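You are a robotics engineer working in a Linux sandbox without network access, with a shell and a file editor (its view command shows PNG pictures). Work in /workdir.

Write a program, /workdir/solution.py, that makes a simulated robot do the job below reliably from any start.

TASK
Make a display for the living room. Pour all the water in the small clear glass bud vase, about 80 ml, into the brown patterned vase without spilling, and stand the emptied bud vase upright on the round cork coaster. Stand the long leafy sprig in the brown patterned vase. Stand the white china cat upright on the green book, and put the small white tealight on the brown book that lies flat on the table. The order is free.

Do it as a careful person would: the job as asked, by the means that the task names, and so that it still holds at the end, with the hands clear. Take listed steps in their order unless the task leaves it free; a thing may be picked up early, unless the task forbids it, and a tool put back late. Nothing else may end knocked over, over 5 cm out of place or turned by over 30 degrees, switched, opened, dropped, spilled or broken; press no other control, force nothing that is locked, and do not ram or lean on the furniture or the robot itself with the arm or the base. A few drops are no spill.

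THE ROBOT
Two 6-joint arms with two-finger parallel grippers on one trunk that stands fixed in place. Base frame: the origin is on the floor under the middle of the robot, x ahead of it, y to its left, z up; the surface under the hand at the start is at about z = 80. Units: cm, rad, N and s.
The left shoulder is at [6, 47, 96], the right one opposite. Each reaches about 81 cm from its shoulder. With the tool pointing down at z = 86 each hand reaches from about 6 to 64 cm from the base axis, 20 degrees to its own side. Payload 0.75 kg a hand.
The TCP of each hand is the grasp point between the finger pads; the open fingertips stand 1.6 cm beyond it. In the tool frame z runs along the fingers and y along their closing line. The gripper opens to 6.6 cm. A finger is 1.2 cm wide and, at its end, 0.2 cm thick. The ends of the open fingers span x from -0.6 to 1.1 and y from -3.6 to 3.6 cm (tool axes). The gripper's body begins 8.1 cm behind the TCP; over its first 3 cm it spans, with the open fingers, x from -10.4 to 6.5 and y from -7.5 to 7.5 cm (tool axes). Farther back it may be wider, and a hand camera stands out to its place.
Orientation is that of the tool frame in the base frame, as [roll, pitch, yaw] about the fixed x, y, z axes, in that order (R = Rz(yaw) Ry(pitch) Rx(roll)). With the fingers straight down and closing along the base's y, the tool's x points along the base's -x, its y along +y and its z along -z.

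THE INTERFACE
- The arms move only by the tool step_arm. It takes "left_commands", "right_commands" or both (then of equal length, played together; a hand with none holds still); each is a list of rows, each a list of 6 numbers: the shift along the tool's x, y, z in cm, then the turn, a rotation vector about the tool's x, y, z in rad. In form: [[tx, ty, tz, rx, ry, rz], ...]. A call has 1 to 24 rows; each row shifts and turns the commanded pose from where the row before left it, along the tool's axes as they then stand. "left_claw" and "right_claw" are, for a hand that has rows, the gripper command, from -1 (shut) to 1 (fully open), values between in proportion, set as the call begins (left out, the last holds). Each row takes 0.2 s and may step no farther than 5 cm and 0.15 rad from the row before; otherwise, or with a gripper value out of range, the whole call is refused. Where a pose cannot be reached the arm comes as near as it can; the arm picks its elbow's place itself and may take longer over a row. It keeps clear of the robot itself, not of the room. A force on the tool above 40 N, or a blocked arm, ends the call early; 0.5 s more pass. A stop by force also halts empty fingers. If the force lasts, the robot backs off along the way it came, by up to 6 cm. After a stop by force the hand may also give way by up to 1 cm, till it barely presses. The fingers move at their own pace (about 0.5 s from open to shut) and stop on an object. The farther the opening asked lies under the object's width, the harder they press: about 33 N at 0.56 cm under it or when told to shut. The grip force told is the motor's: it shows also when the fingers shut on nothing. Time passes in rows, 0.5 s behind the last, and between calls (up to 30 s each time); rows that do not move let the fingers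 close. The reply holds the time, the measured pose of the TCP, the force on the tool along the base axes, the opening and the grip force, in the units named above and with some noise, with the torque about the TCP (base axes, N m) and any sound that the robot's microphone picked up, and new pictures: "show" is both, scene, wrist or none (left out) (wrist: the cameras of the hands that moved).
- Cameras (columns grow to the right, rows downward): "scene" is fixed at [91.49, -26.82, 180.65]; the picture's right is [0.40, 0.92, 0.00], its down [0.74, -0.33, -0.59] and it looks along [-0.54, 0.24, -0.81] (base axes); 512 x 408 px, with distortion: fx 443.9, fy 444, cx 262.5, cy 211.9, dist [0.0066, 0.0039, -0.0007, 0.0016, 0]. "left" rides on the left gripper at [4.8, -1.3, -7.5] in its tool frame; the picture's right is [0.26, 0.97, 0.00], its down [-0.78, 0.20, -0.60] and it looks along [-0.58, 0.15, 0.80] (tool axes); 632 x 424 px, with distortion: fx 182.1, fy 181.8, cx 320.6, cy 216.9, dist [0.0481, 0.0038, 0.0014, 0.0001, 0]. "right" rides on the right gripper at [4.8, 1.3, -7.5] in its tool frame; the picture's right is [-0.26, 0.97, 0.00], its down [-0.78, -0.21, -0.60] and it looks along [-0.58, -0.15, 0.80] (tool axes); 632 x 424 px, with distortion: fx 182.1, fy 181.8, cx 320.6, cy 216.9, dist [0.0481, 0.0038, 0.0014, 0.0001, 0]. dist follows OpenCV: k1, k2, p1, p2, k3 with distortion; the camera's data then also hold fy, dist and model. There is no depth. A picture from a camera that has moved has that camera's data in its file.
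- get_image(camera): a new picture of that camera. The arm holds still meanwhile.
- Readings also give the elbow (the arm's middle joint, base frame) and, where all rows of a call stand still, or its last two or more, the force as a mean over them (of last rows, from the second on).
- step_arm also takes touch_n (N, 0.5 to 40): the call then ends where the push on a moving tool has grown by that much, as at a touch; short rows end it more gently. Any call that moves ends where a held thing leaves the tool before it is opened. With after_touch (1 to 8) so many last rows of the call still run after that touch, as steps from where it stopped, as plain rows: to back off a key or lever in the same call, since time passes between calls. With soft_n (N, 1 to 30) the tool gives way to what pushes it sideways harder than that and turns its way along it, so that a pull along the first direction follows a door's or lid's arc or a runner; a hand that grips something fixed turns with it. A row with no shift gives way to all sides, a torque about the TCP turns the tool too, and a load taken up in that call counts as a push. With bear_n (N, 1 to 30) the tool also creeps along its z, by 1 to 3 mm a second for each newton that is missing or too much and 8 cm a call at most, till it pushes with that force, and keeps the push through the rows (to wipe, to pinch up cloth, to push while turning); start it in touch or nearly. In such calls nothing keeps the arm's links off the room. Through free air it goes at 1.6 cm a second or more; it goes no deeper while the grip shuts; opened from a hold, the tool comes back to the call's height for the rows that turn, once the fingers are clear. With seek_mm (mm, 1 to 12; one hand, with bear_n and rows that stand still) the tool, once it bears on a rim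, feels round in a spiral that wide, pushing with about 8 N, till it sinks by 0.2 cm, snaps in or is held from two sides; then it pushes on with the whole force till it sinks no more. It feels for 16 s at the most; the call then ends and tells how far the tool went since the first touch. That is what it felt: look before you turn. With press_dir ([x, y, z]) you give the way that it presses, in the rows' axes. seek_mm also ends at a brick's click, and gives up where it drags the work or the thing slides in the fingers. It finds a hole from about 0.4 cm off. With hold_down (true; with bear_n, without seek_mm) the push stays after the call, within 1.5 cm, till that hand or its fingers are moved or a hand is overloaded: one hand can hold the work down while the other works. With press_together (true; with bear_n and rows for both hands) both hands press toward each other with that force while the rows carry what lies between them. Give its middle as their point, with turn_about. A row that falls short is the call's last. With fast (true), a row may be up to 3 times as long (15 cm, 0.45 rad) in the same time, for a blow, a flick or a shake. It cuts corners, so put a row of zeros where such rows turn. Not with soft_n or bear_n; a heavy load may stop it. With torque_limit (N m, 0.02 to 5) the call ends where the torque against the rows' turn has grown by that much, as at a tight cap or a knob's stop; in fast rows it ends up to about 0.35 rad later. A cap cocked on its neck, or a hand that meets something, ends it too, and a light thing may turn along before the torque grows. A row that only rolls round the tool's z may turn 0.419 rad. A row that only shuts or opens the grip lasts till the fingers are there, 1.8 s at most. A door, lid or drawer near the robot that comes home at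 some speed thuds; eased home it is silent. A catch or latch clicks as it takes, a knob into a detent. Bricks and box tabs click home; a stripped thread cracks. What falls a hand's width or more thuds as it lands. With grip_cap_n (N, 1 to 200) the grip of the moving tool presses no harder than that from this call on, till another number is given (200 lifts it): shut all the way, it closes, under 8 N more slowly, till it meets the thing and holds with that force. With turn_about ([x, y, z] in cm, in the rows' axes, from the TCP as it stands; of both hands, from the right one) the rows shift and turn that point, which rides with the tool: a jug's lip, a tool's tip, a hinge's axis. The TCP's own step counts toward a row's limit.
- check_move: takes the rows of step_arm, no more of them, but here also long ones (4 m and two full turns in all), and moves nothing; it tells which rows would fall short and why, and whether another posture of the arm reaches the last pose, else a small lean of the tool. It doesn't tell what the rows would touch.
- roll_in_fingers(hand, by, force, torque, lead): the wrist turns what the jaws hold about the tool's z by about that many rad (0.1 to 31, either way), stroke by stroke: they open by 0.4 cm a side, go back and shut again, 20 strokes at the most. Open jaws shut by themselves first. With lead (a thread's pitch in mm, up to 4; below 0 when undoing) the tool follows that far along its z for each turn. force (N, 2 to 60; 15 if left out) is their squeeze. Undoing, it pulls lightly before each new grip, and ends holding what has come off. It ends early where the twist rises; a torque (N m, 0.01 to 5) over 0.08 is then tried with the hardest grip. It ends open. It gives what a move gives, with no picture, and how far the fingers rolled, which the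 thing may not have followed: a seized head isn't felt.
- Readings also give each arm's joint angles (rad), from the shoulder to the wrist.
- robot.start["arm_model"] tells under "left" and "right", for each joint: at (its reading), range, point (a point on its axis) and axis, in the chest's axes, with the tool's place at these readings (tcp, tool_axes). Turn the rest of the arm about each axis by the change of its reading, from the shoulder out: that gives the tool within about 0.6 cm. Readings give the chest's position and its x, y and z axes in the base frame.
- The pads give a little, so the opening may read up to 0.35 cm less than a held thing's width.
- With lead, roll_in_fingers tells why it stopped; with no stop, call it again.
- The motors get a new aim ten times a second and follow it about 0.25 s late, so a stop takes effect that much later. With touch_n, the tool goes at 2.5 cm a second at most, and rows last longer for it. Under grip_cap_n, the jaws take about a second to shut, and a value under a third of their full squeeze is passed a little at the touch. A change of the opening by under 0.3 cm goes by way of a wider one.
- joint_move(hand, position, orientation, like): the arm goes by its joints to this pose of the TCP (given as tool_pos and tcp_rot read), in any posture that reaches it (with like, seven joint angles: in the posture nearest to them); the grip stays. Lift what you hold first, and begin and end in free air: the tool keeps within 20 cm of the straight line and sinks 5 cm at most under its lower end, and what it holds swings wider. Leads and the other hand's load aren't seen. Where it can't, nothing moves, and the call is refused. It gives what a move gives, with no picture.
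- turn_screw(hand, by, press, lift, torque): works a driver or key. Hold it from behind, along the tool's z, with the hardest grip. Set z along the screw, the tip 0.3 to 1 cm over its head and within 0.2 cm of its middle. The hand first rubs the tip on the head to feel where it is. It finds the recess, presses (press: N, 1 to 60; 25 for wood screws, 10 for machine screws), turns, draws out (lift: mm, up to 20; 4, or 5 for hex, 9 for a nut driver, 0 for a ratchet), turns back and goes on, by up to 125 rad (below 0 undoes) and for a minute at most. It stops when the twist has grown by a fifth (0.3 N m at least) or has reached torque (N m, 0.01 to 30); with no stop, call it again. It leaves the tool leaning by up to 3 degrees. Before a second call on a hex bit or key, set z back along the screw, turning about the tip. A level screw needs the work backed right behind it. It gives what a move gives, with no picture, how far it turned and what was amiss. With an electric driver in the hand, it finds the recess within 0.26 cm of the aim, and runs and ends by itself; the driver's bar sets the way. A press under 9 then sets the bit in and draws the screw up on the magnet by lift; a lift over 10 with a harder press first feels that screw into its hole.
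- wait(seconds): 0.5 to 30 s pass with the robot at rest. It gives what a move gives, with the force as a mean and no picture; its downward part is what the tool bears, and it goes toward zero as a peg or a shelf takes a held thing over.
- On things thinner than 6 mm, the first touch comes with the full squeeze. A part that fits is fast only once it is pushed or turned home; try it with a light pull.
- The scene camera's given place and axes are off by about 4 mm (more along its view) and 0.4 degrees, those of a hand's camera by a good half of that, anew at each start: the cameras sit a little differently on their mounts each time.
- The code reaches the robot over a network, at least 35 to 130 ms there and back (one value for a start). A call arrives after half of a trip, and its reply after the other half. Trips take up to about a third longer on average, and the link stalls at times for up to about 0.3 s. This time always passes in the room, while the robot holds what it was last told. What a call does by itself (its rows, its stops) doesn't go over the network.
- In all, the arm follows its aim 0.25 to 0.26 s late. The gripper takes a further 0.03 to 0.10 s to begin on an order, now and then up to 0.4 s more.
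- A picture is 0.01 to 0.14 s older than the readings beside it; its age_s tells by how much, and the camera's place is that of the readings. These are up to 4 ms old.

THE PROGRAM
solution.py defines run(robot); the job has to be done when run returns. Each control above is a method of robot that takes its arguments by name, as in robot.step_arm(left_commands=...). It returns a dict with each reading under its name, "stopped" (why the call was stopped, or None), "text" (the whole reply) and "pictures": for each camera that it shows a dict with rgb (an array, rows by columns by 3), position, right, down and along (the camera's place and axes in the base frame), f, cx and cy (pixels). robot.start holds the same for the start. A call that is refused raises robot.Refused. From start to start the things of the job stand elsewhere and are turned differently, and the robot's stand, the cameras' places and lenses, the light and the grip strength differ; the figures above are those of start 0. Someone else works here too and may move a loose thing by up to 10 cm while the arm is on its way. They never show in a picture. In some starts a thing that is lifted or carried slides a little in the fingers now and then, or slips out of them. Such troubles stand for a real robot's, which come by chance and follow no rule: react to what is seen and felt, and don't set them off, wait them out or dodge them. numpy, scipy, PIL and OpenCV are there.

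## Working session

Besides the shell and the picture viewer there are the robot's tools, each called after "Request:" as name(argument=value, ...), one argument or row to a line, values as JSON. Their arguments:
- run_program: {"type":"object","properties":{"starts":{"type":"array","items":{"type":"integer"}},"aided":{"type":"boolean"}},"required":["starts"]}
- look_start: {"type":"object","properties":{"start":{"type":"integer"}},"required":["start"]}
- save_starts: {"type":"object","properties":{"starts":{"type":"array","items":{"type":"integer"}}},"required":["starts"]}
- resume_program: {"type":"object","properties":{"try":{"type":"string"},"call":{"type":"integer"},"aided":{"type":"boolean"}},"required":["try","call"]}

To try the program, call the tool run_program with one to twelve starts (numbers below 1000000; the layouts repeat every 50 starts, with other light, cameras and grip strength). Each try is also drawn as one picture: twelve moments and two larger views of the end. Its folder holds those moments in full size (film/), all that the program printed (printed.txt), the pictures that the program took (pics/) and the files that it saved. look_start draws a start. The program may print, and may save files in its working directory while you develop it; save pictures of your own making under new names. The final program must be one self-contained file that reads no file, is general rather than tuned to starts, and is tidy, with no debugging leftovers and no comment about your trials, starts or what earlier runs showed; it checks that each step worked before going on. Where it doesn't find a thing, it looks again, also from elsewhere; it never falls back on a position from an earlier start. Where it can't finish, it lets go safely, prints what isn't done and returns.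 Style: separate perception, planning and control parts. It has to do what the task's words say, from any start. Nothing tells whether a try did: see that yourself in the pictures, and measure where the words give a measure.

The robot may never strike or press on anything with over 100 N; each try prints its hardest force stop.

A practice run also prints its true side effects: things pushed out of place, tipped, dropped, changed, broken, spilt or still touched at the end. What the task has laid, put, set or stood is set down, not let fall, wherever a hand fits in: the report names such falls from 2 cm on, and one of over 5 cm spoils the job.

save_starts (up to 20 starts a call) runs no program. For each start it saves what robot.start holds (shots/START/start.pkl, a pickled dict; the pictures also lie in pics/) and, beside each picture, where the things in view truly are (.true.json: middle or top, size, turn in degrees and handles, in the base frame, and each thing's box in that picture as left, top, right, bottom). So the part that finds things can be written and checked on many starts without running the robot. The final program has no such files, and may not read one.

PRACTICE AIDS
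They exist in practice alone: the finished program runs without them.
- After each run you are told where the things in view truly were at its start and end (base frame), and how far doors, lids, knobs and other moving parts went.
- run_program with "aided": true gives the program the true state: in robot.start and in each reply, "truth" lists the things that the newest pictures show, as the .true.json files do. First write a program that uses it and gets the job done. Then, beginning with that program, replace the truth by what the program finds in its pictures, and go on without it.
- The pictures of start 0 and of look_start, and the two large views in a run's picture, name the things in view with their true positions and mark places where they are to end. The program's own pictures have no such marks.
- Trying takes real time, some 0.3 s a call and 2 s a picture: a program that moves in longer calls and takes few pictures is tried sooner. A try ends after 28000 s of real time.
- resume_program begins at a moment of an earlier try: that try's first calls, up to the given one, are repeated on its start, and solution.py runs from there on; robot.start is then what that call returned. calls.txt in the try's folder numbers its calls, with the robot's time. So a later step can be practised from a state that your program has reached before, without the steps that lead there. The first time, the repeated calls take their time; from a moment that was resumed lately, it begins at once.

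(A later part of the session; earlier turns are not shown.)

```bash
cd /workdir; cat src/b_camera.py src/c_finding.py
```

```text
# =====================================================================================
# Perception: pictures and calibration
# =====================================================================================

# Cross-sections of one finger in tool axes: z, the least and greatest x, and the thickness.
FINGER = np.array([[1.6, -0.1, 0.9, 0.2], [0.0, -0.6, 1.3, 0.8], [-4.0, -1.9, 2.25, 2.1],
                   [-4.8, -2.2, 2.95, 2.6], [-6.0, -2.5, 2.95, 2.8], [-7.0, -2.5, 2.3, 2.8]])
FAR = 1000.0


class View:
    """A picture with its camera: `source` is "scene" or the side of the hand that carries it."""

    def __init__(self, source, picture, readings):
        self.source = source
        self.rgb = picture["rgb"]
        self.size = np.array(self.rgb.shape[1::-1])
        self.matrix = np.array([[picture["f"], 0, picture["cx"]],
                                [0, picture.get("fy", picture["f"]), picture["cy"]], [0, 0, 1.0]])
        self.dist = np.array(picture.get("dist", np.zeros(5)), float)
        u, _, vt = np.linalg.svd(np.array([picture["right"], picture["down"], picture["along"]], float).T)
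        self.position, self.axes = np.array(picture["position"], float), u @ vt
        self.told = self.position, self.axes
        self.joints = {s: from_reading(s, readings[s + "_joint angles"]) for s in SIDES}
        self.openings = {s: readings[s + "_opening"] for s in SIDES}
        if source != "scene":
            self.tool = NOMINAL[source].forward(self.joints[source])
        self.horizon = self.free = self.pyramids = None

    def depth(self, points):
        return (np.asarray(points, float) - self.position) @ self.axes[:, 2]

    def project(self, points):
        local = (np.asarray(points, float) - self.position) @ self.axes
        z = np.maximum(local[..., 2], 1e-3)
        x, y = np.clip(local[..., 0] / z, -4, 4), np.clip(local[..., 1] / z, -4, 4)
        k1, k2, p1, p2, k3 = self.dist
        r2 = x * x + y * y
        gain = 1 + r2 * (k1 + r2 * (k2 + r2 * k3))
        u = x * gain + 2 * p1 * x * y + p2 * (r2 + 2 * x * x)
        v = y * gain + p1 * (r2 + 2 * y * y) + 2 * p2 * x * y
        pixels = np.stack([u, v], -1) * np.diag(self.matrix)[:2] + self.matrix[:2, 2]
        return np.where(local[..., 2:] > 1e-3, pixels, -1e4)

    def rays(self, pixels):
        pixels = np.asarray(pixels, float)
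        flat = cv2.undistortPointsIter(pixels.reshape(-1, 1, 2), self.matrix, self.dist, None, None,
                                       (cv2.TERM_CRITERIA_COUNT, 20, 0)).reshape(-1, 2)
        return unit(np.c_[flat, np.ones(len(flat))] @ self.axes.T).reshape(pixels.shape[:-1] + (3,))

    def on_level(self, pixels, z):
        rays = self.rays(pixels)
        return self.position + rays * (z - self.position[2]) / np.minimum(rays[..., 2:], -1e-6)

    def pixel_size(self, points):
        """How many cm a pixel spans at these points, across the line of sight."""
        distance = norm(np.asarray(points, float) - self.position)
        return np.sqrt(distance * np.maximum(self.depth(points), 1e-3)) / self.matrix[0, 0]

    def hide(self, horizon, corners, margin=3):
        """Enter a convex body into `horizon`, which holds for each pixel how far one can see."""
        corners = corners[self.depth(corners) > 0.05]
        if len(corners) >= 3:
            hull = cv2.convexHull(np.rint(self.project(corners)).astype(np.int32))
            mask = cv2.fillConvexPoly(np.zeros(horizon.shape, np.uint8), hull, 1)
            cv2.polylines(mask, [hull], True, 1, 2 * margin)
            np.minimum(horizon, np.float32(norm(corners - self.position).min()), out=horizon, where=mask > 0)

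    def mask_robot(self, chains):
        """Mark the pixels that the robot's own arms and fingers cover."""
        self.horizon = np.full(self.rgb.shape[:2], FAR, np.float32)
        for side, chain in chains.items():
            position, axes = chain.forward(self.joints[side])
            for piece in finger_pieces(self.openings[side]):
                self.hide(self.horizon, position + piece @ axes.T)
            if side == self.source:
                self.horizon[self.horizon < 20] = 0
            else:
                for pose, box in arm_boxes(chain, self.joints[side]):
                    self.hide(self.horizon, pose.place(box_points(box)))
        self.free = (self.horizon == FAR).astype(np.uint8)


def sample(image, pixels, smooth=True):
    """The image's values at any array of pixel positions; zero outside of it."""
    flat = np.asarray(pixels, np.float32).reshape(-1, 2)
    padded = np.concatenate([flat, np.zeros((-len(flat) % 512, 2), np.float32)]).reshape(-1, 512, 2)
    values = cv2.remap(image, padded, None, cv2.INTER_LINEAR if smooth else cv2.INTER_NEAREST)
    return values.reshape((-1,) + image.shape[2:])[:len(flat)].reshape(np.shape(pixels)[:-1] + image.shape[2:])


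def blur(image, sigma):
    return cv2.GaussianBlur(image, (0, 0), sigma)


def masked_blur(image, mask, sigma):
    weight = blur(mask, sigma) + 1e-4
    if image.ndim == 3:
        return blur(image * mask[..., None], sigma) / weight[..., None]
    return blur(image * mask, sigma) / weight


def level_grid(x_range, y_range, step, z):
    x, y = np.meshgrid(np.arange(*x_range, step), np.arange(*y_range, step), indexing="ij")
    return np.stack([x, y, np.full_like(x, z)], -1)


class Calibration:
    """The errors of the joint readings and of the camera mounts, found by bundle adjustment.

    Parameters: shift and turn of the scene camera; then for each arm the errors of its chain
    and the shift and turn of its camera in tool axes.
    """

    ARM_SPREAD = np.r_[0.02, 0.007, 0.007, [0.05] * 3, [0.15] * 3, [0.005] * 2, [0.2] * 3, [0.003] * 3]
    SPREAD = np.r_[[0.6] * 3, [0.008] * 3, ARM_SPREAD, ARM_SPREAD]
    OWN = {"scene": slice(0, 6), "right": slice(6, 23), "left": slice(23, 40)}

    def __init__(self):
        self.values = np.zeros(len(self.SPREAD))

    @property
    def chains(self):
        return {side: Chain(side, self.values[self.OWN[side]]) for side in SIDES}

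    def camera_pose(self, view, values):
        position, axes = view.told
        own = values[self.OWN[view.source]]
        if view.source == "scene":
            return position + own[:3], from_rotvec(own[3:]) @ axes
        tcp, tool = Chain(view.source, own).forward(view.joints[view.source])
        read_tcp, read_tool = view.tool
        return (tcp + tool @ (read_tool.T @ (position - read_tcp) + own[11:14]),
                tool @ from_rotvec(own[14:]) @ read_tool.T @ axes)

    def correct(self, view):
        view.position, view.axes = self.camera_pose(view, self.values)
        view.mask_robot(self.chains)
        return view

    def fit(self, views):
        """Refine the parameters on pictures of the table; tell whether they now agree."""
        for step, search, tolerance in ((0.4, 16, 3.0), (0.2, 6, 1.0)):
            for view in views:
                self.correct(view)
            points, bare, sightings = track_texture(views, step, search)
            if len(points) < 30:
                return False
            agreeing = self.adjust(views, points, bare, *sightings, tolerance)
        for view in views:
            self.correct(view)
        sources = np.array([view.source for view in views])[sightings[0]]
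        return all(agreeing[sources == s].sum() >= 60 and agreeing[sources == s].mean() > 0.55 for s in SIDES)

    def pose_jacobian(self, views):
        poses = [self.camera_pose(view, self.values) for view in views]
        jacobian = np.zeros((len(views), 6, len(self.values)))
        for n, (view, (position, axes)) in enumerate(zip(views, poses)):
            for k in range(len(self.values))[self.OWN[view.source]]:
                moved, turned = self.camera_pose(view, self.values + 1e-5 * np.eye(len(self.values))[k])
                jacobian[n, :, k] = np.r_[moved - position, to_rotvec(turned @ axes.T)] / 1e-5
        return np.array([p for p, _ in poses]), np.array([a for _, a in poses]), jacobian

    def adjust(self, views, points, bare, view_of, point_of, rays, whiten, tolerance, rounds=14):
        """Robust Gauss-Newton over the parameters and the tracked points; `bare` ones lie on the table."""
        count = len(self.values)
        for k in range(rounds):
            positions, axes, pose_jacobian = self.pose_jacobian(views)
            ray = np.einsum("nab,nb->na", axes[view_of], rays)
            slope = ray[:, :2] / ray[:, 2:]
            reach = ray * ((points[point_of, 2] - positions[view_of, 2]) / ray[:, 2])[:, None]
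            error = np.einsum("nab,nb->na", whiten, (positions[view_of] + reach - points[point_of])[:, :2])
            motion = np.concatenate([np.tile(np.eye(3), (len(ray), 1, 1)), np.cross(reach[:, None], np.eye(3))], 2)
            by_value = whiten @ (motion[:, :2] - slope[..., None] * motion[:, 2:]) @ pose_jacobian[view_of]
            by_point = whiten @ np.concatenate([np.tile(-np.eye(2), (len(ray), 1, 1)), slope[..., None]], 2)
            scale = tolerance * max(1.5, 10 * 0.7**k)
            weight = (1 + (error**2).sum(1) / scale**2) ** (-1.0 if k < rounds // 2 else -2.0)

            weighted = by_point.transpose(0, 2, 1) * weight[:, None, None]
            point_hessian = np.tile(0.05 * np.eye(3), (len(points), 1, 1))
            point_gradient, coupling = np.zeros((len(points), 3)), np.zeros((len(points), 3, count))
            np.add.at(point_hessian, point_of, weighted @ by_point)
            np.add.at(point_gradient, point_of, np.einsum("nab,nb->na", weighted, error))
            np.add.at(coupling, point_of, weighted @ by_value)
            height = points[:, 2] - TABLE
            band = tolerance * max(0.1, 0.6 * 0.75**k)
            pull = 0.02 + bare * 0.5 / band**2 / (1 + (height / np.where(height > 0, band, 3 * band))**2)**2
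            point_hessian[:, 2, 2] += pull
            point_gradient[:, 2] += pull * height

            solved = np.linalg.solve(point_hessian, np.concatenate([coupling, point_gradient[..., None]], 2))
            flat = (by_value * weight[:, None, None]).reshape(-1, count).T
            reduced = coupling.reshape(-1, count).T @ solved.reshape(-1, count + 1)
            hessian = flat @ by_value.reshape(-1, count) - reduced[:, :-1] + np.diag(self.SPREAD**-2.0)
            gradient = flat @ error.ravel() - reduced[:, -1] + self.values / self.SPREAD**2
            change = -np.linalg.solve(hessian, gradient)
            self.values = self.values + change
            points = points - solved[..., -1] - solved[..., :-1] @ change
        return weight > 0.3


def table_texture(view, grid):
    """A picture laid onto the table: its fine detail, the cm that a pixel spans (inf: not seen), and where it is bare."""
    pixels = view.project(grid)
    slant = norm(grid - view.position) / abs(view.position[2] - TABLE)
    footprint = view.pixel_size(grid) * slant
    seen = (sample(view.free, pixels, False) * (footprint < 0.7) * (slant < 3)).astype(np.float32)
    image = sample(np.log(view.rgb.astype(np.float32) + 12), pixels)
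    detail = masked_blur(image, seen, 1.0) - masked_blur(image, seen, 4.0)
    grey = detail.mean(-1, keepdims=True)
    hue = blur(image - image.mean(-1, keepdims=True), 1.0)
    usual = np.median(hue[seen > 0], 0) if seen.any() else 0
    bare = (norm(hue - usual) < 0.13) & (np.abs(grey[..., 0]) < 0.12)
    return (grey + 1.5 * (detail - grey)) * seen[..., None], np.where(seen > 0, footprint, np.inf), bare


def track_texture(views, step, search, half=9):
    """Match patches of the table between views.

    Gives the patches' places and, for each sighting, the view, the patch, the ray in camera
    axes and a matrix that weighs an error by how sharply the patch shows it.
    """
    grid = level_grid((22, 95), (-66, 60), step, TABLE)
    textures, footprints, bareness = zip(*(table_texture(view, grid) for view in views))
    kernel = np.ones((2 * half + 5,) * 2, np.uint8)
    footprints = np.array([np.where(cv2.erode(np.isfinite(f).astype(np.uint8), kernel, borderValue=0), f, np.inf)
                           for f in footprints])
    sharpest = footprints.argmin(0)
    tensor = np.zeros(grid.shape[:2] + (3,), np.float32)
    for k, texture in enumerate(textures):
        gx, gy = np.gradient(texture, axis=(0, 1))
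        products = np.stack([(gx * gx).sum(-1), (gx * gy).sum(-1), (gy * gy).sum(-1)], -1)
        tensor[sharpest == k] = cv2.blur(products, (2 * half + 1,) * 2)[sharpest == k]
    a, b, c = np.moveaxis(tensor, -1, 0)
    cornerness = ((a + c) / 2 - np.hypot((a - c) / 2, b)) * (np.isfinite(footprints).sum(0) >= 3)
    padded = [cv2.copyMakeBorder(t, *[search] * 4, cv2.BORDER_CONSTANT) for t in textures]

    points, bare, sightings, cell = [], [], [], int(2.8 / step)
    for top, left in np.ndindex(grid.shape[0] // cell, grid.shape[1] // cell):
        block = cornerness[top * cell:(top + 1) * cell, left * cell:(left + 1) * cell]
        if block.max() <= 0:
            continue
        i, j = np.add(np.unravel_index(block.argmax(), block.shape), (top * cell, left * cell))
        patch = textures[sharpest[i, j]][i - half:i + half + 1, j - half:j + half + 1]
        found = [(sharpest[i, j], np.zeros(2), 0.98)]
        for k in np.flatnonzero(np.isfinite(footprints[:, i, j])):
            if k != sharpest[i, j]:
                window = padded[k][i - half:i + half + 2 * search + 1, j - half:j + half + 2 * search + 1]
                shift, likeness = best_match(window, patch)
                if likeness > 0.65:
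                    found.append((k, shift * step, likeness))
        if len(found) < 3:
            continue
        strength, directions = np.linalg.eigh(np.array([[a[i, j], b[i, j]], [b[i, j], c[i, j]]]) / (a + c)[i, j])
        whiten = (directions * np.sqrt(np.abs(np.where(strength < 0.12, 0.1 * strength, strength)))).T
        for k, shift, likeness in found:
            noise = 0.03 + 0.1 * footprints[k, i, j] + 0.15 * (1 - likeness)
            ray = (grid[i, j] + np.r_[shift, 0] - views[k].position) @ views[k].axes
            sightings.append((k, len(points), ray, whiten / noise))
        points.append(grid[i, j])
        bare.append(bareness[sharpest[i, j]][i - half:i + half + 1, j - half:j + half + 1].mean() > 0.98)
    return np.array(points), np.array(bare), [np.array(column) for column in zip(*sightings)]


def best_match(window, patch):
    """Where a patch fits best, from the window's middle and to a fraction of a pixel, and how well."""
    score = cv2.matchTemplate(window, patch, cv2.TM_CCOEFF_NORMED)
    _, peak, _, (j, i) = cv2.minMaxLoc(score)
    if not (0 < i < score.shape[0] - 1 and 0 < j < score.shape[1] - 1):
        return np.zeros(2), 0.0
    s = score[i - 1:i + 2, j - 1:j + 2]
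    cross = (s[2, 2] + s[0, 0] - s[2, 0] - s[0, 2]) / 4
    curvature = [[2 * peak - s[2, 1] - s[0, 1] + 1e-3, -cross], [-cross, 2 * peak - s[1, 2] - s[1, 0] + 1e-3]]
    fraction = np.linalg.lstsq(curvature, [(s[2, 1] - s[0, 1]) / 2, (s[1, 2] - s[1, 0]) / 2], rcond=None)[0]
< truncated lines 277-294 >
...moveaxis(np.log(blur(rgb.astype(np.float32), 0.7) + 8), -1, 0)
    return np.stack([(red + green + blue) / 3, red - green, green - blue], -1) * COLOUR_WEIGHTS


def wood_colour(views):
    """The colour that most of the table has in these pictures."""
    grid = level_grid((33, 62), (-26, 20), 1.0, TABLE)
    found = [sample(colours(view.rgb), view.project(grid))[sample(view.free, view.project(grid), False) > 0]
             for view in views]
    return np.median(np.concatenate(found), 0)


class Pyramid:
    """An image at several degrees of blur, laid side by side so that one look-up serves them all."""

    def __init__(self, image):
        levels = [image]
        for _ in range(LEVELS - 1):
            levels.append(cv2.pyrDown(levels[-1]))
        self.starts = np.r_[0, np.cumsum([level.shape[1] + 2 for level in levels[:-1]])]
        self.sheet = np.concatenate([cv2.copyMakeBorder(level, 0, len(image) - len(level), 0, 2, cv2.BORDER_REPLICATE)
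                                     for level in levels], 1)

    def sample(self, pixels, spread):
        level = np.clip(np.log2(spread / 0.9), 0, LEVELS - 1).astype(int)
        scaled = pixels / 2.0**level[..., None]
        scaled[..., 0] += self.starts[level]
        return sample(self.sheet, scaled)


def prepare(view, wood):
    """Give a view its pyramids: of the colours, and of the direction of lines as a doubled angle."""
    image = colours(view.rgb) - wood
    gy, gx = np.gradient(image * np.float32([4, 0.7, 0.7]), axis=(0, 1))
    strength = (gx * gx + gy * gy).sum(-1, keepdims=True) + 0.02**2
    lines = np.stack([(gx * gx - gy * gy).sum(-1), 2 * (gx * gy).sum(-1)], -1) / strength
    view.pyramids = Pyramid(image), Pyramid(blur(lines, 0.7))
    return view


@dataclass
class Marks:
    """Where a thing should show in a picture, in its own axes.

    With a tint and tangents they are edges that have the tint on their left; with only a tint,
    spots of that colour; with only tangents, lines of any colour.
    """

    tint: str
    points: np.ndarray
    tangents: np.ndarray = None
    weights: np.ndarray = 1.0


def circle(tint, height, radius, count, weight=1.0):
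    outward = heading(np.linspace(0, 2 * np.pi, count, endpoint=False))
    return Marks(tint, radius * outward + height * UP, np.cross(UP, outward), weight / count)


def disc(tint, height, radius, weight=1.0):
    return Marks(tint, rings(np.array([[height, radius / 2], [height, radius]]), 5), None, weight / 10)


def polyline(tint, corners, spacing, weight=1.0):
    steps = np.diff(corners, axis=0)
    gone = np.r_[0, np.cumsum(norm(steps))]
    at = np.arange(spacing / 2, gone[-1], spacing)
    piece = np.searchsorted(gone, at) - 1
    tangents = unit(steps)[piece]
    return Marks(tint, corners[piece] + (at - gone[piece])[:, None] * tangents, tangents, weight / len(at))


def profile_outline(profile, eyes, spacing, weight=1.0):
    """The two flanks of a round thing as seen from each eye."""
    heights = np.arange(profile[0, 0] + spacing / 2, profile[-1, 0], spacing)
    radii = np.interp(heights, *profile.T)
    slopes = np.gradient(radii, heights)
    cosines = (radii - slopes * (heights - eyes[:, 2:])) / np.maximum(norm(eyes[:, :2]), 1e-3)[:, None]
    angles = np.arccos(np.clip(cosines, -1, 1))
    outward = heading(bearing(eyes)[:, None] + np.concatenate([angles, -angles], 1))
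    heights, radii, slopes, cosines = (np.tile(v, 2) for v in (heights, radii, slopes, cosines))
    points = radii[:, None] * outward + heights[:, None] * UP
    tangents = unit(np.cross(outward - slopes[:, None] * UP, points - eyes[:, None]))
    return Marks(None, points, tangents, weight / len(heights) * np.sqrt(np.clip(1 - cosines**2, 0, 1)))


def balls_outline(tint, balls, eye, weight=1.0):
    """The outline of a cluster of balls as seen from one eye."""
    centres, radii = balls[:, None, :3], balls[:, None, 3:]
    rays = unit(centres - eye)
    across = unit(np.cross(rays, [0.3, 0.1, 0.95]))
    angles = np.linspace(0, 2 * np.pi, 14, endpoint=False)[:, None]
    outward = np.cos(angles) * across + np.sin(angles) * np.cross(rays, across)
    points = (centres + radii * outward).reshape(-1, 3)
    gaps = norm(np.cross(unit(points - eye)[:, None], balls[:, :3] - eye)) - balls[:, 3]
    own = np.repeat(np.arange(len(balls)), len(angles))
    gaps[np.arange(len(points)), own] = 0
    keep = gaps.min(1) > -0.02
    lengths = balls[own, 3] * keep
    return Marks(tint, points[keep], np.cross(outward, rays).reshape(-1, 3)[keep], weight * lengths[keep] / lengths.sum())


def stem_outline(tint, eye, width, weight=1.0):
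    """Both sides of the bare stem, and the lack of them beyond its end."""
    along = np.r_[np.arange(-2.75, 3, 0.5), np.arange(3.5, BARE_STEM, 1.0)]
    across = unit(np.cross(UP, eye))
    weights = np.where(along < 0, -0.5, 1.0) * weight / (2 * len(along))
    return Marks(tint, np.concatenate([along[:, None] * UP + side * width * across for side in (1, -1)]),
                 np.repeat([UP, -UP], len(along), 0), np.tile(weights, 2))


def anchor(name, pose):
    """The spot, on what a thing rests on, over which its gist lies."""
    return pose.place(LEAVES.mean(0))[0] - STEM_HEIGHT * UP if name == "sprig" else pose.position


def gist(name, eyes, blur_size):
    """Marks that show a thing from afar and do not depend on how it is turned."""
    if name == "bud vase":
        return [profile_outline(BUD, eyes, 1.5), circle(None, *BUD[-1], 8, 0.6), circle(None, *BUD[1], 10, 0.4)]
    if name == "vase":
        return [circle("shade", VASE[-1, 0], VASE_MOUTH, 10, 0.5), disc("shade", VASE[-1, 0], 1.2, 0.5)]
    if name == "cat":
        return [Marks("white", np.linspace(3.5, 9, 6)[:, None] * UP, None, 1 / 6)]
    if name == "sprig":
        return [disc("leaf", 0.5, 2.2)]
    if name in BOOKS:
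        return [disc(name, BOOK[2], 6.5)]
    tint, (height, radius) = "white" if name == "tealight" else "cork", ROUND[name][-1]
    return [circle(tint, height, radius, 10, 0.6), disc(tint, height, 0.6 * radius, 0.4)]


def outline(name, eyes, blur_size):
    """All the marks of a thing; `eyes` are the camera's places in its axes, one for each pose tried."""
    eye = eyes.mean(0)
    if name == "bud vase":
        wall = BUD - [0, GLASS_WALL / 2]
        return [profile_outline(wall, eyes, 0.5), circle(None, *BUD[-1], 16, 0.4), circle(None, *wall[1], 24, 0.2)]
    if name == "vase":
        return [circle("shade", VASE[-1, 0], VASE_MOUTH, 24, 0.7), disc("shade", VASE[-1, 0], 1.2, 0.2),
                profile_outline(VASE, eyes, 0.8, 0.6)]
    if name == "cat":
        edges = balls_outline("paler", CAT, eye, 0.45)
        return [edges, replace(edges, tint=None), Marks("china", CAT[::3, :3], None, 0.1 / len(CAT[::3]))]
    if name == "sprig":
        facing = min(1.0, 2 * abs(unit(eye - LEAVES.mean(0))[1]))
        return [stem_outline("stem", eye, np.hypot(STEM_RADIUS, 0.8 * blur_size), 0.45),
                stem_outline(None, eye, STEM_RADIUS, 0.25),
                polyline("leaf", LEAVES if eye[1] < 0 else LEAVES[::-1], 0.7, 0.4 * facing),
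                Marks("leaf", 0.5 * (LEAVES + LEAVES.mean(0)), None, 0.1 * facing / len(LEAVES))]
    if name in BOOKS:
        corners = BOOK * [[0.5, 0.5, 1], [-0.5, 0.5, 1], [-0.5, -0.5, 1], [0.5, -0.5, 1], [0.5, 0.5, 1]]
        return [polyline(name, corners, 1.5, 0.45), polyline(None, corners, 1.5, 0.45), disc(name, BOOK[2], 6.5, 0.1)]
    if name == "tealight":
        return [circle("white", *TEALIGHT[-1], 24, 0.75), disc("white", *TEALIGHT[-1] * [1, 0.6], 0.25)]
    return [circle("cork", *COASTER[-1], 24, 0.45), circle(None, *COASTER[-1], 24, 0.45),
            disc("cork", *COASTER[-1] * [1, 0.6], 0.1)]


def evidence(view, horizon, marks, poses, tolerance):
    """For each pose: how much one picture speaks for the marks, and how much of them it shows."""
    points = poses.place(marks.points)
    pixels, size = view.project(points), view.pixel_size(points)
    spread = np.maximum(tolerance / size, 1.2)
    distance = norm(points - view.position)
    weights = marks.weights / (1 + (size / 0.25)**2)
    tones, lines = view.pyramids
    if marks.tangents is None:
        tint = TINTS[marks.tint]
        value = 1.2 * np.exp(-1.7 * ((tones.sample(pixels, spread) - tint)**2).sum(-1) / (tint @ tint)) - 0.2
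        probes = [pixels]
    else:
        along = unit(view.project(poses.place(marks.points + 0.05 * marks.tangents)) - pixels)
        left = along[..., ::-1] * [1, -1]
        probes = [pixels + spread[..., None] * left, pixels - spread[..., None] * left]
        if marks.tint is None:
            doubled = np.stack([left[..., 0]**2 - left[..., 1]**2, 2 * left[..., 0] * left[..., 1]], -1)
            value = (lines.sample(pixels, spread) * doubled).sum(-1)
        else:
            tint, step = TINTS[marks.tint], tones.sample(probes[0], spread) - tones.sample(probes[1], spread)
            value = step @ unit(tint) / np.sqrt((step**2).sum(-1) + 0.4 * (tint @ tint))
    for probe in probes:
        weights = weights * (sample(horizon, probe, False) > distance)
    return (weights * value).sum(-1), np.maximum(weights, 0).sum(-1)


@dataclass
class Sighting:
    """A thing's likeliest pose; `score` is near 1 for a perfect match, `shown` counts whole good views of it."""

    pose: Pose
    score: float
    shown: float


class Matcher:
    """Rates poses of one thing against some pictures, in which other things may hide it."""

    def __init__(self, name, views, others):
        self.name, self.views = name, views
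        self.horizons = [view.horizon.copy() for view in views]
        for view, horizon in zip(views, self.horizons):
            for other, pose in others.items():
                if other != name and (other in ("vase", "cat", "sprig") or (other, name) == ("bud vase", "coaster")):
                    view.hide(horizon, pose.place(LEAVES if other == "sprig" else surface(other)), 1)

    def rate(self, poses, tolerance, marks_of=outline):
        """Score and `shown` for many poses, which may be off by about `tolerance`."""
        total, shown = np.zeros((2, len(poses.position)))
        for view, horizon in zip(self.views, self.horizons):
            eyes = poses.inverse().place(view.position)[:, 0]
            blur_size = max(tolerance, 1.2 * view.pixel_size(poses.position.mean(0)))
            for marks in marks_of(self.name, eyes, blur_size):
                found = evidence(view, horizon, marks, poses, tolerance)
                total, shown = total + found[0], shown + found[1]
        return total / (shown + 0.15), shown

    def climb(self, vary, start, pull, tolerances=(0.5, 0.25, 0.12, 0.06)):
        """Climb to the best pose. `vary` makes poses from rows of numbers, each about a shift in cm.

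        `pull` holds the numbers near their start where the pictures say little about them.
        """
        moves = np.stack(combinations(*[[0, -1, 1]] * len(start)), -1)
        moves, values = moves[np.abs(moves).sum(1) <= 2], np.array(start, float)
        for tolerance in tolerances:
            for _ in range(6):
                tried = values + 0.7 * tolerance * moves
                scores, shown = self.rate(vary(tried), max(tolerance, 0.1))
                best = np.argmax(scores - (pull * (tried - start)**2).sum(1))
                values = tried[best]
                if best == 0:
                    break
        return Sighting(vary(values[None])[0], scores[best], shown[best])

    def resting(self, pose, pull=0.0):
        """Refine the pose of a thing that rests on something level."""
        points = pose.place(surface(self.name))
        pivot = points.mean(0)
        lever = norm((points - pivot)[:, :2]).mean()

        def vary(rows):
            spin = turn(2, rows[:, 2:].sum(1) / lever)
            return Pose(pivot + np.c_[rows[:, :2], 0 * rows[:, 0]] + spin @ (pose.position - pivot), spin @ pose.axes)

        return self.climb(vary, np.zeros(2 if self.name in ROUND else 3), pull)

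    def held(self, pose, pivot):
        """Refine the pose of a thing that may have slid along its own axis and tipped about `pivot`."""
        lever, tips = (15.0, np.arange(-4, 4.1)) if self.name == "sprig" else (8.0, np.arange(-2, 2.1))

        def vary(rows):
            tip = from_rotvec(rows[:, 3:] @ pose.axes[:, :2].T / lever)
            return Pose(pivot + (tip @ (pose.position - pivot + rows[:, :3] @ pose.axes.T)[..., None])[..., 0],
                        tip @ pose.axes)

        pull = np.array([0.08, 0.08, 0.015, 0.015, 0.015])
        seeds = np.stack(combinations([0], [0], np.arange(-4.5, 1.6, 0.75), tips, tips), -1)
        seed = seeds[(self.rate(vary(seeds), 0.5)[0] - 0.1 * (pull * seeds**2).sum(1)).argmax()]
        kept = self.climb(vary, 0 * seed, pull)
        slid = self.climb(vary, seed, pull) if seed.any() else kept
        return slid if slid.score > kept.score + 0.03 else kept

    def guesses(self, spot):
        """Poses that put the thing's gist near a spot, in groups that are turned alike."""
        if self.name in ROUND:
            reach, step, yaws = 0.6, 0.6, [0.0]
        elif self.name in BOOKS:
            reach, step, yaws = 3.0, 1.0, degrees(0, 180, 7.5)
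        else:
            reach, step, yaws = (1.6, 0.8, degrees(0, 360, 20)) if self.name == "cat" else (2.4, 0.8, degrees(0, 360, 5))
        spots = spot + level_grid((-reach, reach + 0.1), (-reach, reach + 0.1), step, 0).reshape(-1, 3)
        groups = [standing(spots, yaw) for yaw in yaws]
        if self.name == "sprig":
            return [group * Pose(np.array([0, LEAVES[:, 2].mean(), STEM_HEIGHT]), turn(0, np.pi / 2)) for group in groups]
        return groups

    def search(self, spots, enough, like=None):
        """The best match at the likeliest few of some spots, or at any of them if turned `like` a known pose."""
        scores = self.rate(standing(spots), 0.6, gist)[0]
        sightings = []
        if like is not None:
            shifted = Pose(spots + (like.position - anchor(self.name, like)), np.tile(like.axes, (len(spots), 1, 1)))
            sightings.append(self.resting(shifted[self.rate(shifted, 0.6)[0].argmax()]))
        for _ in range(6 if like is None else 3):
            spot = spots[scores.argmax()]
            fits, group = max(((self.rate(group, 0.6)[0], group) for group in self.guesses(spot)),
                              key=lambda rated: rated[0].max())
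            pose = group[fits.argmax()]
            sides_up = [pose, pose * standing(np.zeros(3), np.pi)] if self.name == "sprig" else [pose]
            sightings += [self.resting(start) for start in sides_up]
            best = max(sightings, key=lambda sighting: sighting.score)
            scores[norm(spots - spot) < (8 if self.name in BOOKS + ("sprig",) else 3)] = -1
            if best.score >= enough or scores.max() < 0.5 * best.score:
                break
        return best
```

```bash
cd /workdir; cat src/c_world.py
```

```text
# =====================================================================================
# Perception: what is known of the things
# =====================================================================================

# The score from which a match counts as the thing near where it was, in the order in which they are looked for.
FOUND = {"vase": 0.38, "green book": 0.42, "brown book": 0.36, "cat": 0.28, "tealight": 0.5, "coaster": 0.36,
         "sprig": 0.34, "bud vase": 0.3}
# The score from which it counts anywhere on the table.
SURE = {"vase": 0.45, "green book": 0.53, "brown book": 0.42, "cat": 0.38, "tealight": 0.6, "coaster": 0.46,
        "sprig": 0.44, "bud vase": 0.3}
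# The share of the first score which is enough just where the thing is expected.
FAINT = 0.6
WATER_LINE = 0.39
LEAVES_SEEN = 0.15
NEARBY = 13.0
WORK_AREA = (24.0, 72.0), (-56.0, 52.0)
GOALS = {"cat": "green book", "tealight": "brown book", "bud vase": "coaster"}


@dataclass
class Load:
    """A thing in the fingers: its pose in tool axes, and the pose from which it was picked up."""

    name: str
    pose: Pose
    origin: Pose


class World:
    """Where the things rest, how the held ones sit in the fingers, and which ones have gone missing."""

    def __init__(self, calibration):
        self.calibration = calibration
        self.things, self.loads, self.missing = {}, {}, set(FOUND)
        self.woods, self.bare, self.planted = {}, None, False

    def learn(self, views):
        """Take in the first pictures of the table: its colour, its bare places and the things on it."""
        self.woods = {source: wood_colour([view for view in views if view.source == source])
                      for source in ("scene",) + SIDES}
        self.bare = self.bare_spots(views)
        for name in FOUND:
            self.search(name, views)

    def holder(self, name):
        return next((side for side, load in self.loads.items() if load.name == name), None)

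    def tool(self, side, joints):
        return Pose(*self.calibration.chains[side].forward(joints[side]))

    def pose_of(self, name, joints):
        side = self.holder(name)
        return self.things[name] if side is None else self.tool(side, joints) * self.loads[side].pose

    def matcher(self, name, views):
        for view in views:
            if view.pyramids is None:
                prepare(view, self.woods[view.source])
        held = {load.name: self.pose_of(load.name, views[-1].joints) for load in self.loads.values()}
        return Matcher(name, views, {**self.things, **held})

    def top_of(self, name):
        """The middle of the upper side of a book, the coaster or the vase."""
        return self.things[name].position + (BOOK[2] if name in BOOKS else ROUND[name][-1, 0]) * UP

    def over(self, support, points, margin=0.0):
        """Which of the points lie over a book or the coaster, by a margin."""
        local = self.things[support].inverse().place(points)[:, :2]
        if support in BOOKS:
            return np.all(np.abs(local) < BOOK[:2] / 2 - margin, 1)
        return norm(local) < ROUND[support][-1, 1] - margin

    def spots(self, name, reach):
        """Places where a thing could rest within reach of where it was, or anywhere if that isn't known."""
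        spots = level_grid(*WORK_AREA, 1.5 if name in BOOKS else 0.8, TABLE).reshape(-1, 3)
        if name in self.things and np.isfinite(reach):
            distances = norm((spots - anchor(name, self.things[name]))[:, :2])
            spots = spots[distances < distances.min() + reach]
        for other, pose in self.things.items():
            if other == name or other in self.missing:
                continue
            if other in GOALS.values() and name not in GOALS.values():
                spots[self.over(other, spots), 2] = self.top_of(other)[2]
            elif other in ("vase", "cat", "tealight") and name not in GOALS.values():
                spots = spots[norm((spots - pose.position)[:, :2]) > (6.0 if other == "vase" else 3.0)]
        return spots

    def search(self, name, views, reach=np.inf):
        """Look for a missing thing; tell whether it was found."""
        like = self.things[name] if np.isfinite(reach) else None
        sighting = self.matcher(name, views).search(self.spots(name, reach), SURE[name], like)
        if sighting.score >= (SURE if like is None else FOUND)[name]:
            self.things[name] = sighting.pose
            self.missing.discard(name)
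        return name not in self.missing

    def follow(self, name, views, measure):
        """Check that a resting thing is still there, else find it nearby. With `measure`, refine its pose."""
        matcher, plain, faint = self.matcher(name, views), FOUND[name], FAINT * FOUND[name]
        here = matcher.resting(self.things[name], pull=0.08)
        if here.score < (plain + 0.08 if measure else faint) and here.shown > 0.3:
            there = matcher.search(self.spots(name, NEARBY), SURE[name], self.things[name])
            if there.score > max(plain, here.score + 0.12) and there.shown > 0.3:
                here, measure = there, True
            elif here.score < faint:
                self.missing.add(name)
        if here.score >= plain:
            self.missing.discard(name)
        if measure and here.score >= faint and here.shown > 0.3:
            self.things[name] = here.pose

    def follow_load(self, side, views):
        """Measure how a held thing sits in the fingers."""
        load, tool = self.loads[side], self.tool(side, views[-1].joints)
        sighting = self.matcher(load.name, views).held(tool * load.pose, tool.place(PAD)[0])
        if sighting.score >= FAINT * FOUND[load.name]:
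            load.pose = tool.inverse() * sighting.pose
            self.missing.discard(load.name)
        else:
            self.missing.add(load.name)

    def observe(self, views, focus):
        """Check everything against new pictures, measure the things in `focus`, and tell how far any has moved."""
        before = {**self.things, **{load.name: load.pose for load in self.loads.values()}}
        for side, load in self.loads.items():
            if load.name in focus:
                self.follow_load(side, views)
        for name in self.things:
            self.follow(name, views, name in focus)
        after = {**self.things, **{load.name: load.pose for load in self.loads.values()}}
        return max(apart(name, before[name], after[name]) for name in before)

    def drop(self, side, joints):
        """Note that a load has left the fingers: it is missing, somewhere under the hand."""
        load, pose = self.loads[side], self.pose_of(self.loads[side].name, joints)
        middle = surface(load.name).mean(0)
        del self.loads[side]
        if self.holder(load.name) is None:
            self.things[load.name] = load.origin.shifted((pose.place(middle) - load.origin.place(middle))[0] * [1, 1, 0])
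            self.missing.add(load.name)
            if load.name == "sprig":
                self.planted = norm((pose.position - self.things["vase"].position)[:2]) < 5

    def at_goal(self, name):
        """Whether a thing was last seen upright, well within the thing that it belongs on."""
        if name not in self.things or GOALS[name] not in self.things or name in self.missing:
            return False
        foot = self.things[name].position
        return bool(self.over(GOALS[name], foot, 3.0)[0]) and abs(foot[2] - self.top_of(GOALS[name])[2]) < 0.3

    def water_line(self, views):
        """How plainly the pictures show a water level in the held bud vase."""
        pose = self.pose_of("bud vase", views[-1].joints)
        levels = standing(pose.place(np.arange(2.0, 4.5, 0.15)[:, None] * UP))
        ring = circle(None, 0.0, BUD[:, 1].max() - 2 * GLASS_WALL, 32)
        return self.matcher("bud vase", views).rate(levels, 0.15, lambda *_: [ring])[0].max()

    def leaves_over_vase(self, views):
        """How plainly the pictures show the sprig's leaves standing out of the vase."""
        middle = self.top_of("vase") + (LEAVES[:, 2].mean() - VASE_DEPTH) * UP
        spots = level_grid(*(middle[:2, None] + [-5.6, 5.7]), 0.8, middle[2]).reshape(-1, 3)
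        column = Marks("leaf", np.linspace(-3, 3, 7)[:, None] * UP, None, 1 / 7)
        return self.matcher("sprig", views).rate(standing(spots), 0.4, lambda *_: [column])[0].max()

    def bare_spots(self, views):
        """Places on the table where the pictures show nothing but wood, away from its edges."""
        grid = level_grid(*WORK_AREA, 1.0, TABLE)
        wood = np.zeros(grid.shape[:2], np.uint8)
        for view in views:
            pixels = view.project(grid)
            tone = sample(colours(view.rgb) - self.woods[view.source], pixels)
            wood += (norm(tone) < 0.09) & (sample(view.free, pixels, False) > 0)
        roomy = cv2.erode((wood > 0).astype(np.uint8), np.ones((9, 9), np.uint8), borderValue=0)
        return grid[::2, ::2][roomy[::2, ::2] > 0]
```

```bash
cd /workdir; cat src/f_job.py
```

```text
# =====================================================================================
# Control: the job
# =====================================================================================

# Poses of the right hand, mirrored for the left: x, distance from the middle, z, pitch, roll and yaw.
PARK = (22, 36, 120, 55, 0, 10)
SURVEY = [(50, 19, 108, 85, -100, 30), (26, 44, 114, 30, -110, 60), (25, 38, 107, 55, -20, -10),
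          (48, 48, 112, 40, 120, 60), (32, 0, 118, 30, 140, 60), (43, -4, 109, 25, 120, 40),
          (29, 12, 112, 20, 140, -60), (27, -1, 113, 45, 30, -70)]
SECOND_SURVEY = [(44, 30, 110, 75, 90, 20), (36, 12, 112, 60, -60, 0), (30, 24, 110, 40, 0, 30), (42, 5, 114, 55, 70, 10)]
CAMERAS = ("scene",) + SIDES
TRIES = 4
SEARCHES = 2


class Job:
    """Carries out the steps of the display, checking each and trying again where one fails."""

    def __init__(self, robot):
        self.rig = Rig(robot)
        self.arms = self.rig.arms
        self.world = World(self.rig.calibration)
        self.planner = Planner(self.arms, self.world)
        self.poured = False
        self.searches = dict.fromkeys(FOUND, SEARCHES)

    # ---- moving and looking ----

    def go(self, side, goal):
        """Move through free air to some joint angles."""
        arm, load = self.arms[side], self.world.loads.get(side)
        if travel(arm.chain, arm.joints, goal) < 0.8 and load is None:
            return
        path = self.planner.transit(side, goal)
        if path is None:
            raise Trouble(f"there is no clear way for the {side} arm")
        arm.follow(path, 22 if load is None else 10)
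        self.check_grip(side)

    def check_grip(self, side):
        load = self.world.loads.get(side)
        if load is not None and not self.holds(side, load.name):
            raise Trouble(f"the {load.name} has slipped out of the fingers")

    def holds(self, side, name):
        low, high = HANDLING[name].widths
        return low < self.arms[side].opening < high

    def park(self, sides=SIDES):
        """Draw the empty ones of these hands back."""
        for side in sides:
            if side not in self.world.loads:
                self.open_hand(side, FULL_OPENING)
                self.go(side, self.planner.posture(side, *PARK))

    def open_hand(self, side, opening):
        if abs(self.arms[side].opening - opening) > 0.3:
            self.arms[side].grip(opening)

    def watch(self, side, target, distance=38.0, pitch=0.8, yaw=0.0):
        """Aim an empty hand's camera at a target; tell whether that could be done."""
        plan = None if side in self.world.loads else self.planner.viewpoint(side, target, distance, pitch, yaw)
        if plan is None or self.planner.transit(side, plan.start) is None:
            return False
        self.go(side, plan.start)
        return True

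    def make_room(self, side, make_plan):
        """A plan that an arm has a clear way to, with the other hand drawn back if that takes it; else None."""
        for crowded in (False, True):
            if crowded:
                self.park([OTHER[side]])
            plan = make_plan()
            if plan is not None and self.planner.transit(plan.side, plan.start) is not None:
                return plan
        return None

    def look(self):
        return [self.rig.look(camera) for camera in CAMERAS]

    def observe(self, *focus):
        """Take new pictures; tell by how far any thing is off from where it was believed to be."""
        shift = self.world.observe(self.look(), focus)
        return np.inf if self.world.missing.intersection(focus) else shift

    def survey(self):
        """Photograph the table from many sides, calibrate arms and cameras on that, and find the things."""
        self.park()
        views = self.look()
        for poses in (SURVEY, SECOND_SURVEY):
            for side in SIDES:
                for pose in poses:
                    try:
                        self.go(side, self.planner.posture(side, *pose))
                    except Interrupted:
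                        continue
                    views.append(self.rig.look(side))
                self.park()
            if self.rig.calibration.fit(views):
                self.world.learn(views)
                return
        raise Trouble("the pictures of the table do not agree with each other")

    def find(self, name):
        """Make sure that a resting thing's place is known, looking from more and more places if it is missing."""
        world = self.world
        if name not in world.missing or world.holder(name):
            return
        targets = [(np.array([45.0, y, TABLE]), np.inf) for y in (0.0, -25.0, 25.0)]
        if name in world.things:
            if world.search(name, self.look(), NEARBY):
                return
            targets.insert(0, (world.things[name].place(surface(name)).mean(0), 1.5 * NEARBY))
        for side in SIDES:
            if side not in world.loads:
                self.back_off(side)
        views = []
        for target, reach in targets if self.searches[name] else []:
            for side in SIDES:
                for yaw in (-0.5, 0.5):
                    if self.watch(side, target, 30.0, 1.0, yaw):
                        views.append(self.rig.look(side))
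                self.park()
            if world.search(name, views + self.look(), reach):
                return
        self.searches[name] = max(0, self.searches[name] - 1)
        raise Trouble(f"the {name} is nowhere to be seen")

    def back_off(self, side):
        """Take a low hand straight back and up, as far as it has room."""
        arm = self.arms[side]
        if arm.pose.position[2] > TABLE + 25:
            return
        space = self.planner.space(side, arm.opening, self.world.loads.get(side), ("table",))
        goals = [arm.pose.backed(back).shifted(up * UP) for back, up in ((5, 7), (0, 7), (6, 2), (3, 3), (0, 3))]
        paths = [tool_line(arm.chain, arm.joints, goal) for goal in goals]
        paths = [path for path in paths if path is not None]
        if paths:
            arm.follow(max(paths, key=lambda path: np.minimum(space.clearance(path[2::3]), 1.5).mean()), 8)

    # ---- picking up and setting down ----

    def take(self, name, use):
        """Get a thing into a hand that can `use` it, with the other hand's help if need be; tell which hand."""
        if self.world.holder(name):
            return self.world.holder(name)
        for _ in range(4):
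            self.find(name)
            if self.planner.grasp(name, use, GRASPS[name]) is not None:
                return self.pick(name, use, GRASPS[name])
            if name != "sprig":
                self.set_down(self.pick(name, Planner.to_middle, GRASPS[name]), Planner.to_middle)
            elif self.planner.grasp(name, Planner.offer, stem_end_grasps) is not None:
                return self.hand_over(self.pick(name, Planner.offer, stem_end_grasps), use)
            else:
                self.rake()
            self.park()
        raise Trouble(f"the {name} could not be brought within reach")

    def hand_over(self, helper, use):
        """Pass the sprig, held at its end, to the other hand; tell which that is."""
        self.park()
        self.line_up(helper, Planner.offer, ["sprig"], np.inf)
        return self.pick("sprig", use, offered_stem_grasps, [OTHER[helper]])

    def rake(self):
        """Draw the stem of a sprig that lies too far out nearer, with the tips of the shut fingers."""
        arm = self.choose_arm("sprig", Planner.raking, rake_poses)
        grasp = self.approach(arm, "sprig", Planner.raking, rake_poses, 0.0)
        tool = self.tool_for(grasp).shifted(-0.5 * UP)
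        arm.slide(tool.shifted(2.0 * UP), 4)
        arm.slide(tool, 3)
        arm.slide(raked(arm.chain, self.world.things["sprig"], tool), 4)
        arm.slide(lifted("sprig", arm.pose))
        self.observe("sprig")

    def choose_arm(self, name, use, grasps, sides=SIDES):
        """The arm that has the best grasp on a thing; the other one is set to watch it."""
        plan = self.planner.grasp(name, use, grasps, sides)
        if plan is None:
            raise Trouble(f"no grasp on the {name} is within reach")
        self.watch(OTHER[plan.side], self.tool_for(plan.choice).position)
        return self.arms[plan.side]

    def tool_for(self, grasp):
        return self.world.pose_of(grasp.name, self.rig.joints) * grasp.pose.inverse()

    def approach(self, arm, name, use, grasps, opening):
        """Bring a hand to where a grasp starts, following the thing if it moves meanwhile; give that grasp."""
        for _ in range(5):
            self.find(name)
            plan = self.make_room(arm.side, lambda: self.planner.grasp(name, use, grasps, [arm.side]))
            if plan is None:
                raise Trouble(f"no grasp on the {name} is within reach")
            self.open_hand(arm.side, opening)
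            self.go(arm.side, plan.start)
            if self.observe(name) <= 1.2:
                return plan.choice
        raise Trouble(f"the pictures of the {name} do not settle")

    def pick(self, name, use, grasps, sides=SIDES):
        """Grasp and lift a thing, trying again if the fingers miss it; tell which hand holds it."""
        arm, offered = self.choose_arm(name, use, grasps, sides), self.world.holder(name) is not None
        opening = HANDLING[name].opening + 2.0 * offered
        for misses in range(3):
            grasp = self.approach(arm, name, use, grasps, opening)
            if self.reach_for(arm, grasp, 0.4 * (1 + misses) if name == "sprig" and not offered else 0.0):
                self.lift(arm, grasp)
                return arm.side
            self.open_hand(arm.side, opening)
            arm.slide(withdrawn(name, arm.pose, HANDLING[name].standoff))
            self.observe(name)
        raise Trouble(f"the {name} could not be grasped")

    def reach_for(self, arm, grasp, press):
        """Put the fingers round a thing and, if it is still there, shut them; tell whether they hold it."""
        arm.slide(withdrawn(grasp.name, self.tool_for(grasp), 1.3))
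        arm.settle()
        if self.observe(grasp.name) > 1.0:
            return False
        arm.slide(self.tool_for(grasp).shifted(-press * UP), 3)
        arm.grip(0, rows=6)
        return self.holds(arm.side, grasp.name)

    def lift(self, arm, load):
        """Take a grasped thing off what it rests on, or out of the other hand."""
        world, name = self.world, load.name
        helper = world.holder(name)
        pose = arm.pose.inverse() * world.pose_of(name, self.rig.joints)
        centred = replace(pose, position=pose.position + (load.pose.position - pose.position) * [0, 1, 0])
        origin = world.things.pop(name) if helper is None else world.loads[helper].origin
        world.loads[arm.side] = Load(name, load.pose if name == "sprig" else centred, origin)
        arm.payload = HANDLING[name].mass
        if helper is None:
            arm.slide(lifted(name, arm.pose), 4)
        else:
            self.let_go(helper)
            self.park()
        self.check_grip(arm.side)

    def line_up(self, side, use, focus, tolerance):
        """Carry the load to where its `use` starts, again and again until new pictures show no change."""
        load = self.world.loads[side]
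        for _ in range(6):
            for name in focus:
                self.find(name)
            plan = self.make_room(side, lambda: use(self.planner, side, load, bend_of(self.arms[side].joints)))
            if plan is None:
                raise Trouble(f"the {side} hand cannot go on with the {load.name} as it holds it")
            self.go(side, plan.start)
            if self.observe(*focus) <= tolerance:
                return plan
        raise Trouble(f"the pictures of the {' and the '.join(focus)} do not settle")

    def set_down(self, side, use, *support):
        """Lower the load onto where it is to rest, with a last look just above that, and let it go."""
        arm, load = self.arms[side], self.world.loads[side]
        for _ in range(2):
            rest = self.line_up(side, use, [load.name, *support], 1.5).choice
            arm.slide((rest * load.pose.inverse()).shifted(0.8 * UP), 4)
            arm.settle()
            if self.observe(load.name, *support) < 1.2:
                break
        arm.slide((rest * load.pose.inverse()).shifted(-0.3 * UP), 2)
        self.check_grip(side)
        self.world.things[load.name] = rest
        self.let_go(side)
        self.observe(load.name)

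    def let_go(self, side):
        """Open the fingers gently and draw them away."""
        arm, name = self.arms[side], self.world.loads.pop(side).name
        arm.payload = 0.0
        arm.grip(arm.opening + 0.6)
        arm.grip(max(HANDLING[name].opening, 3.0))
        for distance in (9.0 if name == "sprig" else 7.0, 6.0):
            path = tool_line(arm.chain, arm.wanted, withdrawn(name, arm.pose, distance).shifted(0.5 * UP))
            if path is not None:
                arm.follow(path, 6)
                return
        self.back_off(side)

    # ---- the steps ----

    def move(self, name):
        """Put a thing on the book or coaster where it belongs, unless it is found there."""
        self.find(GOALS[name])
        self.find(name)
        if not self.world.at_goal(name):
            self.set_down(self.take(name, Planner.to_goal), Planner.to_goal, GOALS[name])

    def empty_bud_vase(self):
        if not self.poured:
            self.pour()
        self.move("bud vase")

    def pour(self):
        """Empty the bud vase into the vase; it stays in the hand."""
        self.find("vase")
        side, focus = self.take("bud vase", Planner.pour_and_place), ("bud vase", "vase")
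        arm, drained = self.arms[side], 0
        for _ in range(4):
            self.watch(OTHER[side], self.world.top_of("vase"), 35.0, 0.55)
            drained += self.tip(arm, self.line_up(side, Planner.pour, focus, 1.0).choice)
            views = self.look()
            self.world.observe(views, focus)
            self.poured = drained > (self.world.water_line(views) > WATER_LINE)
            if self.poured:
                return
        raise Trouble("the bud vase could not be lined up with the vase")

    def tip(self, arm, choice):
        """Tip the bud vase short of spilling, correct the aim, pour and right it; tell whether it was poured."""
        def joints():
            return self.planner.pour_joints(arm.side, self.world.loads[arm.side], bend_of(arm.joints), choice)[0]

        path = joints()
        if path is None:
            return False
        aiming, brink = np.searchsorted(POUR_TILTS, np.radians([61, 73]))
        try:
            arm.follow(path[:aiming + 1], 10)
            for _ in range(3):
                arm.settle()
                shift, corrected = self.observe("bud vase", "vase"), joints()
                if shift > 3.0 or corrected is None:
                    return False
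                path = corrected
                if shift < 0.8:
                    break
                arm.follow(path[aiming - 1:aiming + 1], 4)
            arm.follow(path[aiming:brink + 1], 4)
            arm.settle()
            arm.follow(path[brink:], 2.5)
            self.rig.call("wait", seconds=5)
            self.check_grip(arm.side)
            return True
        finally:
            arm.retrace(path, 8)

    def plant(self):
        """Stand the sprig in the vase."""
        world = self.world
        self.find("vase")
        side = self.take("sprig", Planner.insertion)
        arm, load, entered = self.arms[side], world.loads[side], INSERT_STEPS // 3
        for attempt in range(3):
            self.watch(OTHER[side], world.top_of("vase") + 3 * UP, 35.0, 0.55, 0.4 * attempt)
            choice = self.line_up(side, Planner.insertion, ("sprig", "vase"), 0.7).choice
            path = tool_path(arm.chain, insert_path(world.top_of("vase"), load.pose, *choice), bend_of(arm.joints))
            if path is None:
                continue
            arm.follow(path[:6], 4)
            arm.settle()
            arm.follow(path[5:entered + 1], 4)
            if self.observe("sprig") < 1.8:
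                arm.follow(path[entered:], 5)
                self.check_grip(side)
                world.planted = True
                self.let_go(side)
                return
            arm.retrace(path, 5)
        raise Trouble("the sprig's stem does not go into the vase")

    # ---- the whole ----

    def review(self):
        """With the hands drawn back, check every thing and look for those that are not where they should be."""
        world = self.world
        self.park()
        views = self.look()
        world.observe(views, ())
        if world.planted and world.leaves_over_vase(views) > LEAVES_SEEN:
            world.things.pop("sprig", None)
            world.missing.discard("sprig")
        elif world.planted:
            world.missing.add("sprig")
            world.planted = not self.attempt(self.find, "sprig")
        for name in FOUND:
            if name in world.things and not (name == "sprig" and world.planted):
                self.attempt(self.find, name)

    def recover(self):
        """After a trouble: put back what is still held, draw the hands away and find what was lost."""
        world = self.world
        for side, load in list(world.loads.items()):
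            if self.holds(side, load.name):
                self.back_off(side)
                self.set_down(side, Planner.to_origin)
            else:
                world.drop(side, self.rig.joints)
                self.arms[side].payload = 0.0
                self.open_hand(side, HANDLING[load.name].opening)
        for side in SIDES:
            self.back_off(side)
        self.review()

    def attempt(self, action, *arguments):
        """Run an action; tell whether it came through without trouble."""
        try:
            action(*arguments)
            return True
        except Trouble as trouble:
            print(f"Trouble: {trouble}.")
            return False

    def undone(self):
        """The steps that are not done, by their description."""
        world = self.world
        steps = {"stand the cat on the green book": (world.at_goal("cat"), self.move, "cat"),
                 "put the tealight on the brown book": (world.at_goal("tealight"), self.move, "tealight"),
                 "empty the bud vase into the vase and stand it on the coaster":
                     (self.poured and world.at_goal("bud vase"), self.empty_bud_vase),
                 "stand the sprig in the vase": (world.planted, self.plant)}
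        return {text: step for text, (done, *step) in steps.items() if not done}

    def work(self):
        """Take the first step that is not done, till all are done and reviewed or have used up their tries."""
        tries, reviewed = dict.fromkeys(self.undone(), TRIES), True
        while True:
            text = next((text for text in self.undone() if tries[text]), None)
            if text is None and reviewed:
                return
            if text is None:
                step, reviewed = [self.review], True
            else:
                step, reviewed = self.undone()[text], False
                tries[text] -= 1
            if not (self.attempt(*step) and self.attempt(self.park)):
                any(self.attempt(self.recover) for _ in range(3))

    def finish(self):
        """Leave with empty hands: whatever is still held is lowered onto the table first."""
        for side, load in list(self.world.loads.items()):
            arm = self.arms[side]
            lowest = (arm.pose * load.pose).place(surface(load.name))[:, 2].min()
            self.attempt(arm.slide, arm.pose.shifted((TABLE - lowest) * UP), 3)
            self.attempt(self.let_go, side)
        self.attempt(self.park)


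def run(robot):
    job = Job(robot)
    if job.attempt(job.survey) or job.attempt(job.survey):
        job.attempt(job.work)
    job.finish()
    for text in job.undone():
        print(f"Not done: {text}.")
    for name in job.world.missing:
        print(f"Not seen at the end: the {name}.")
```

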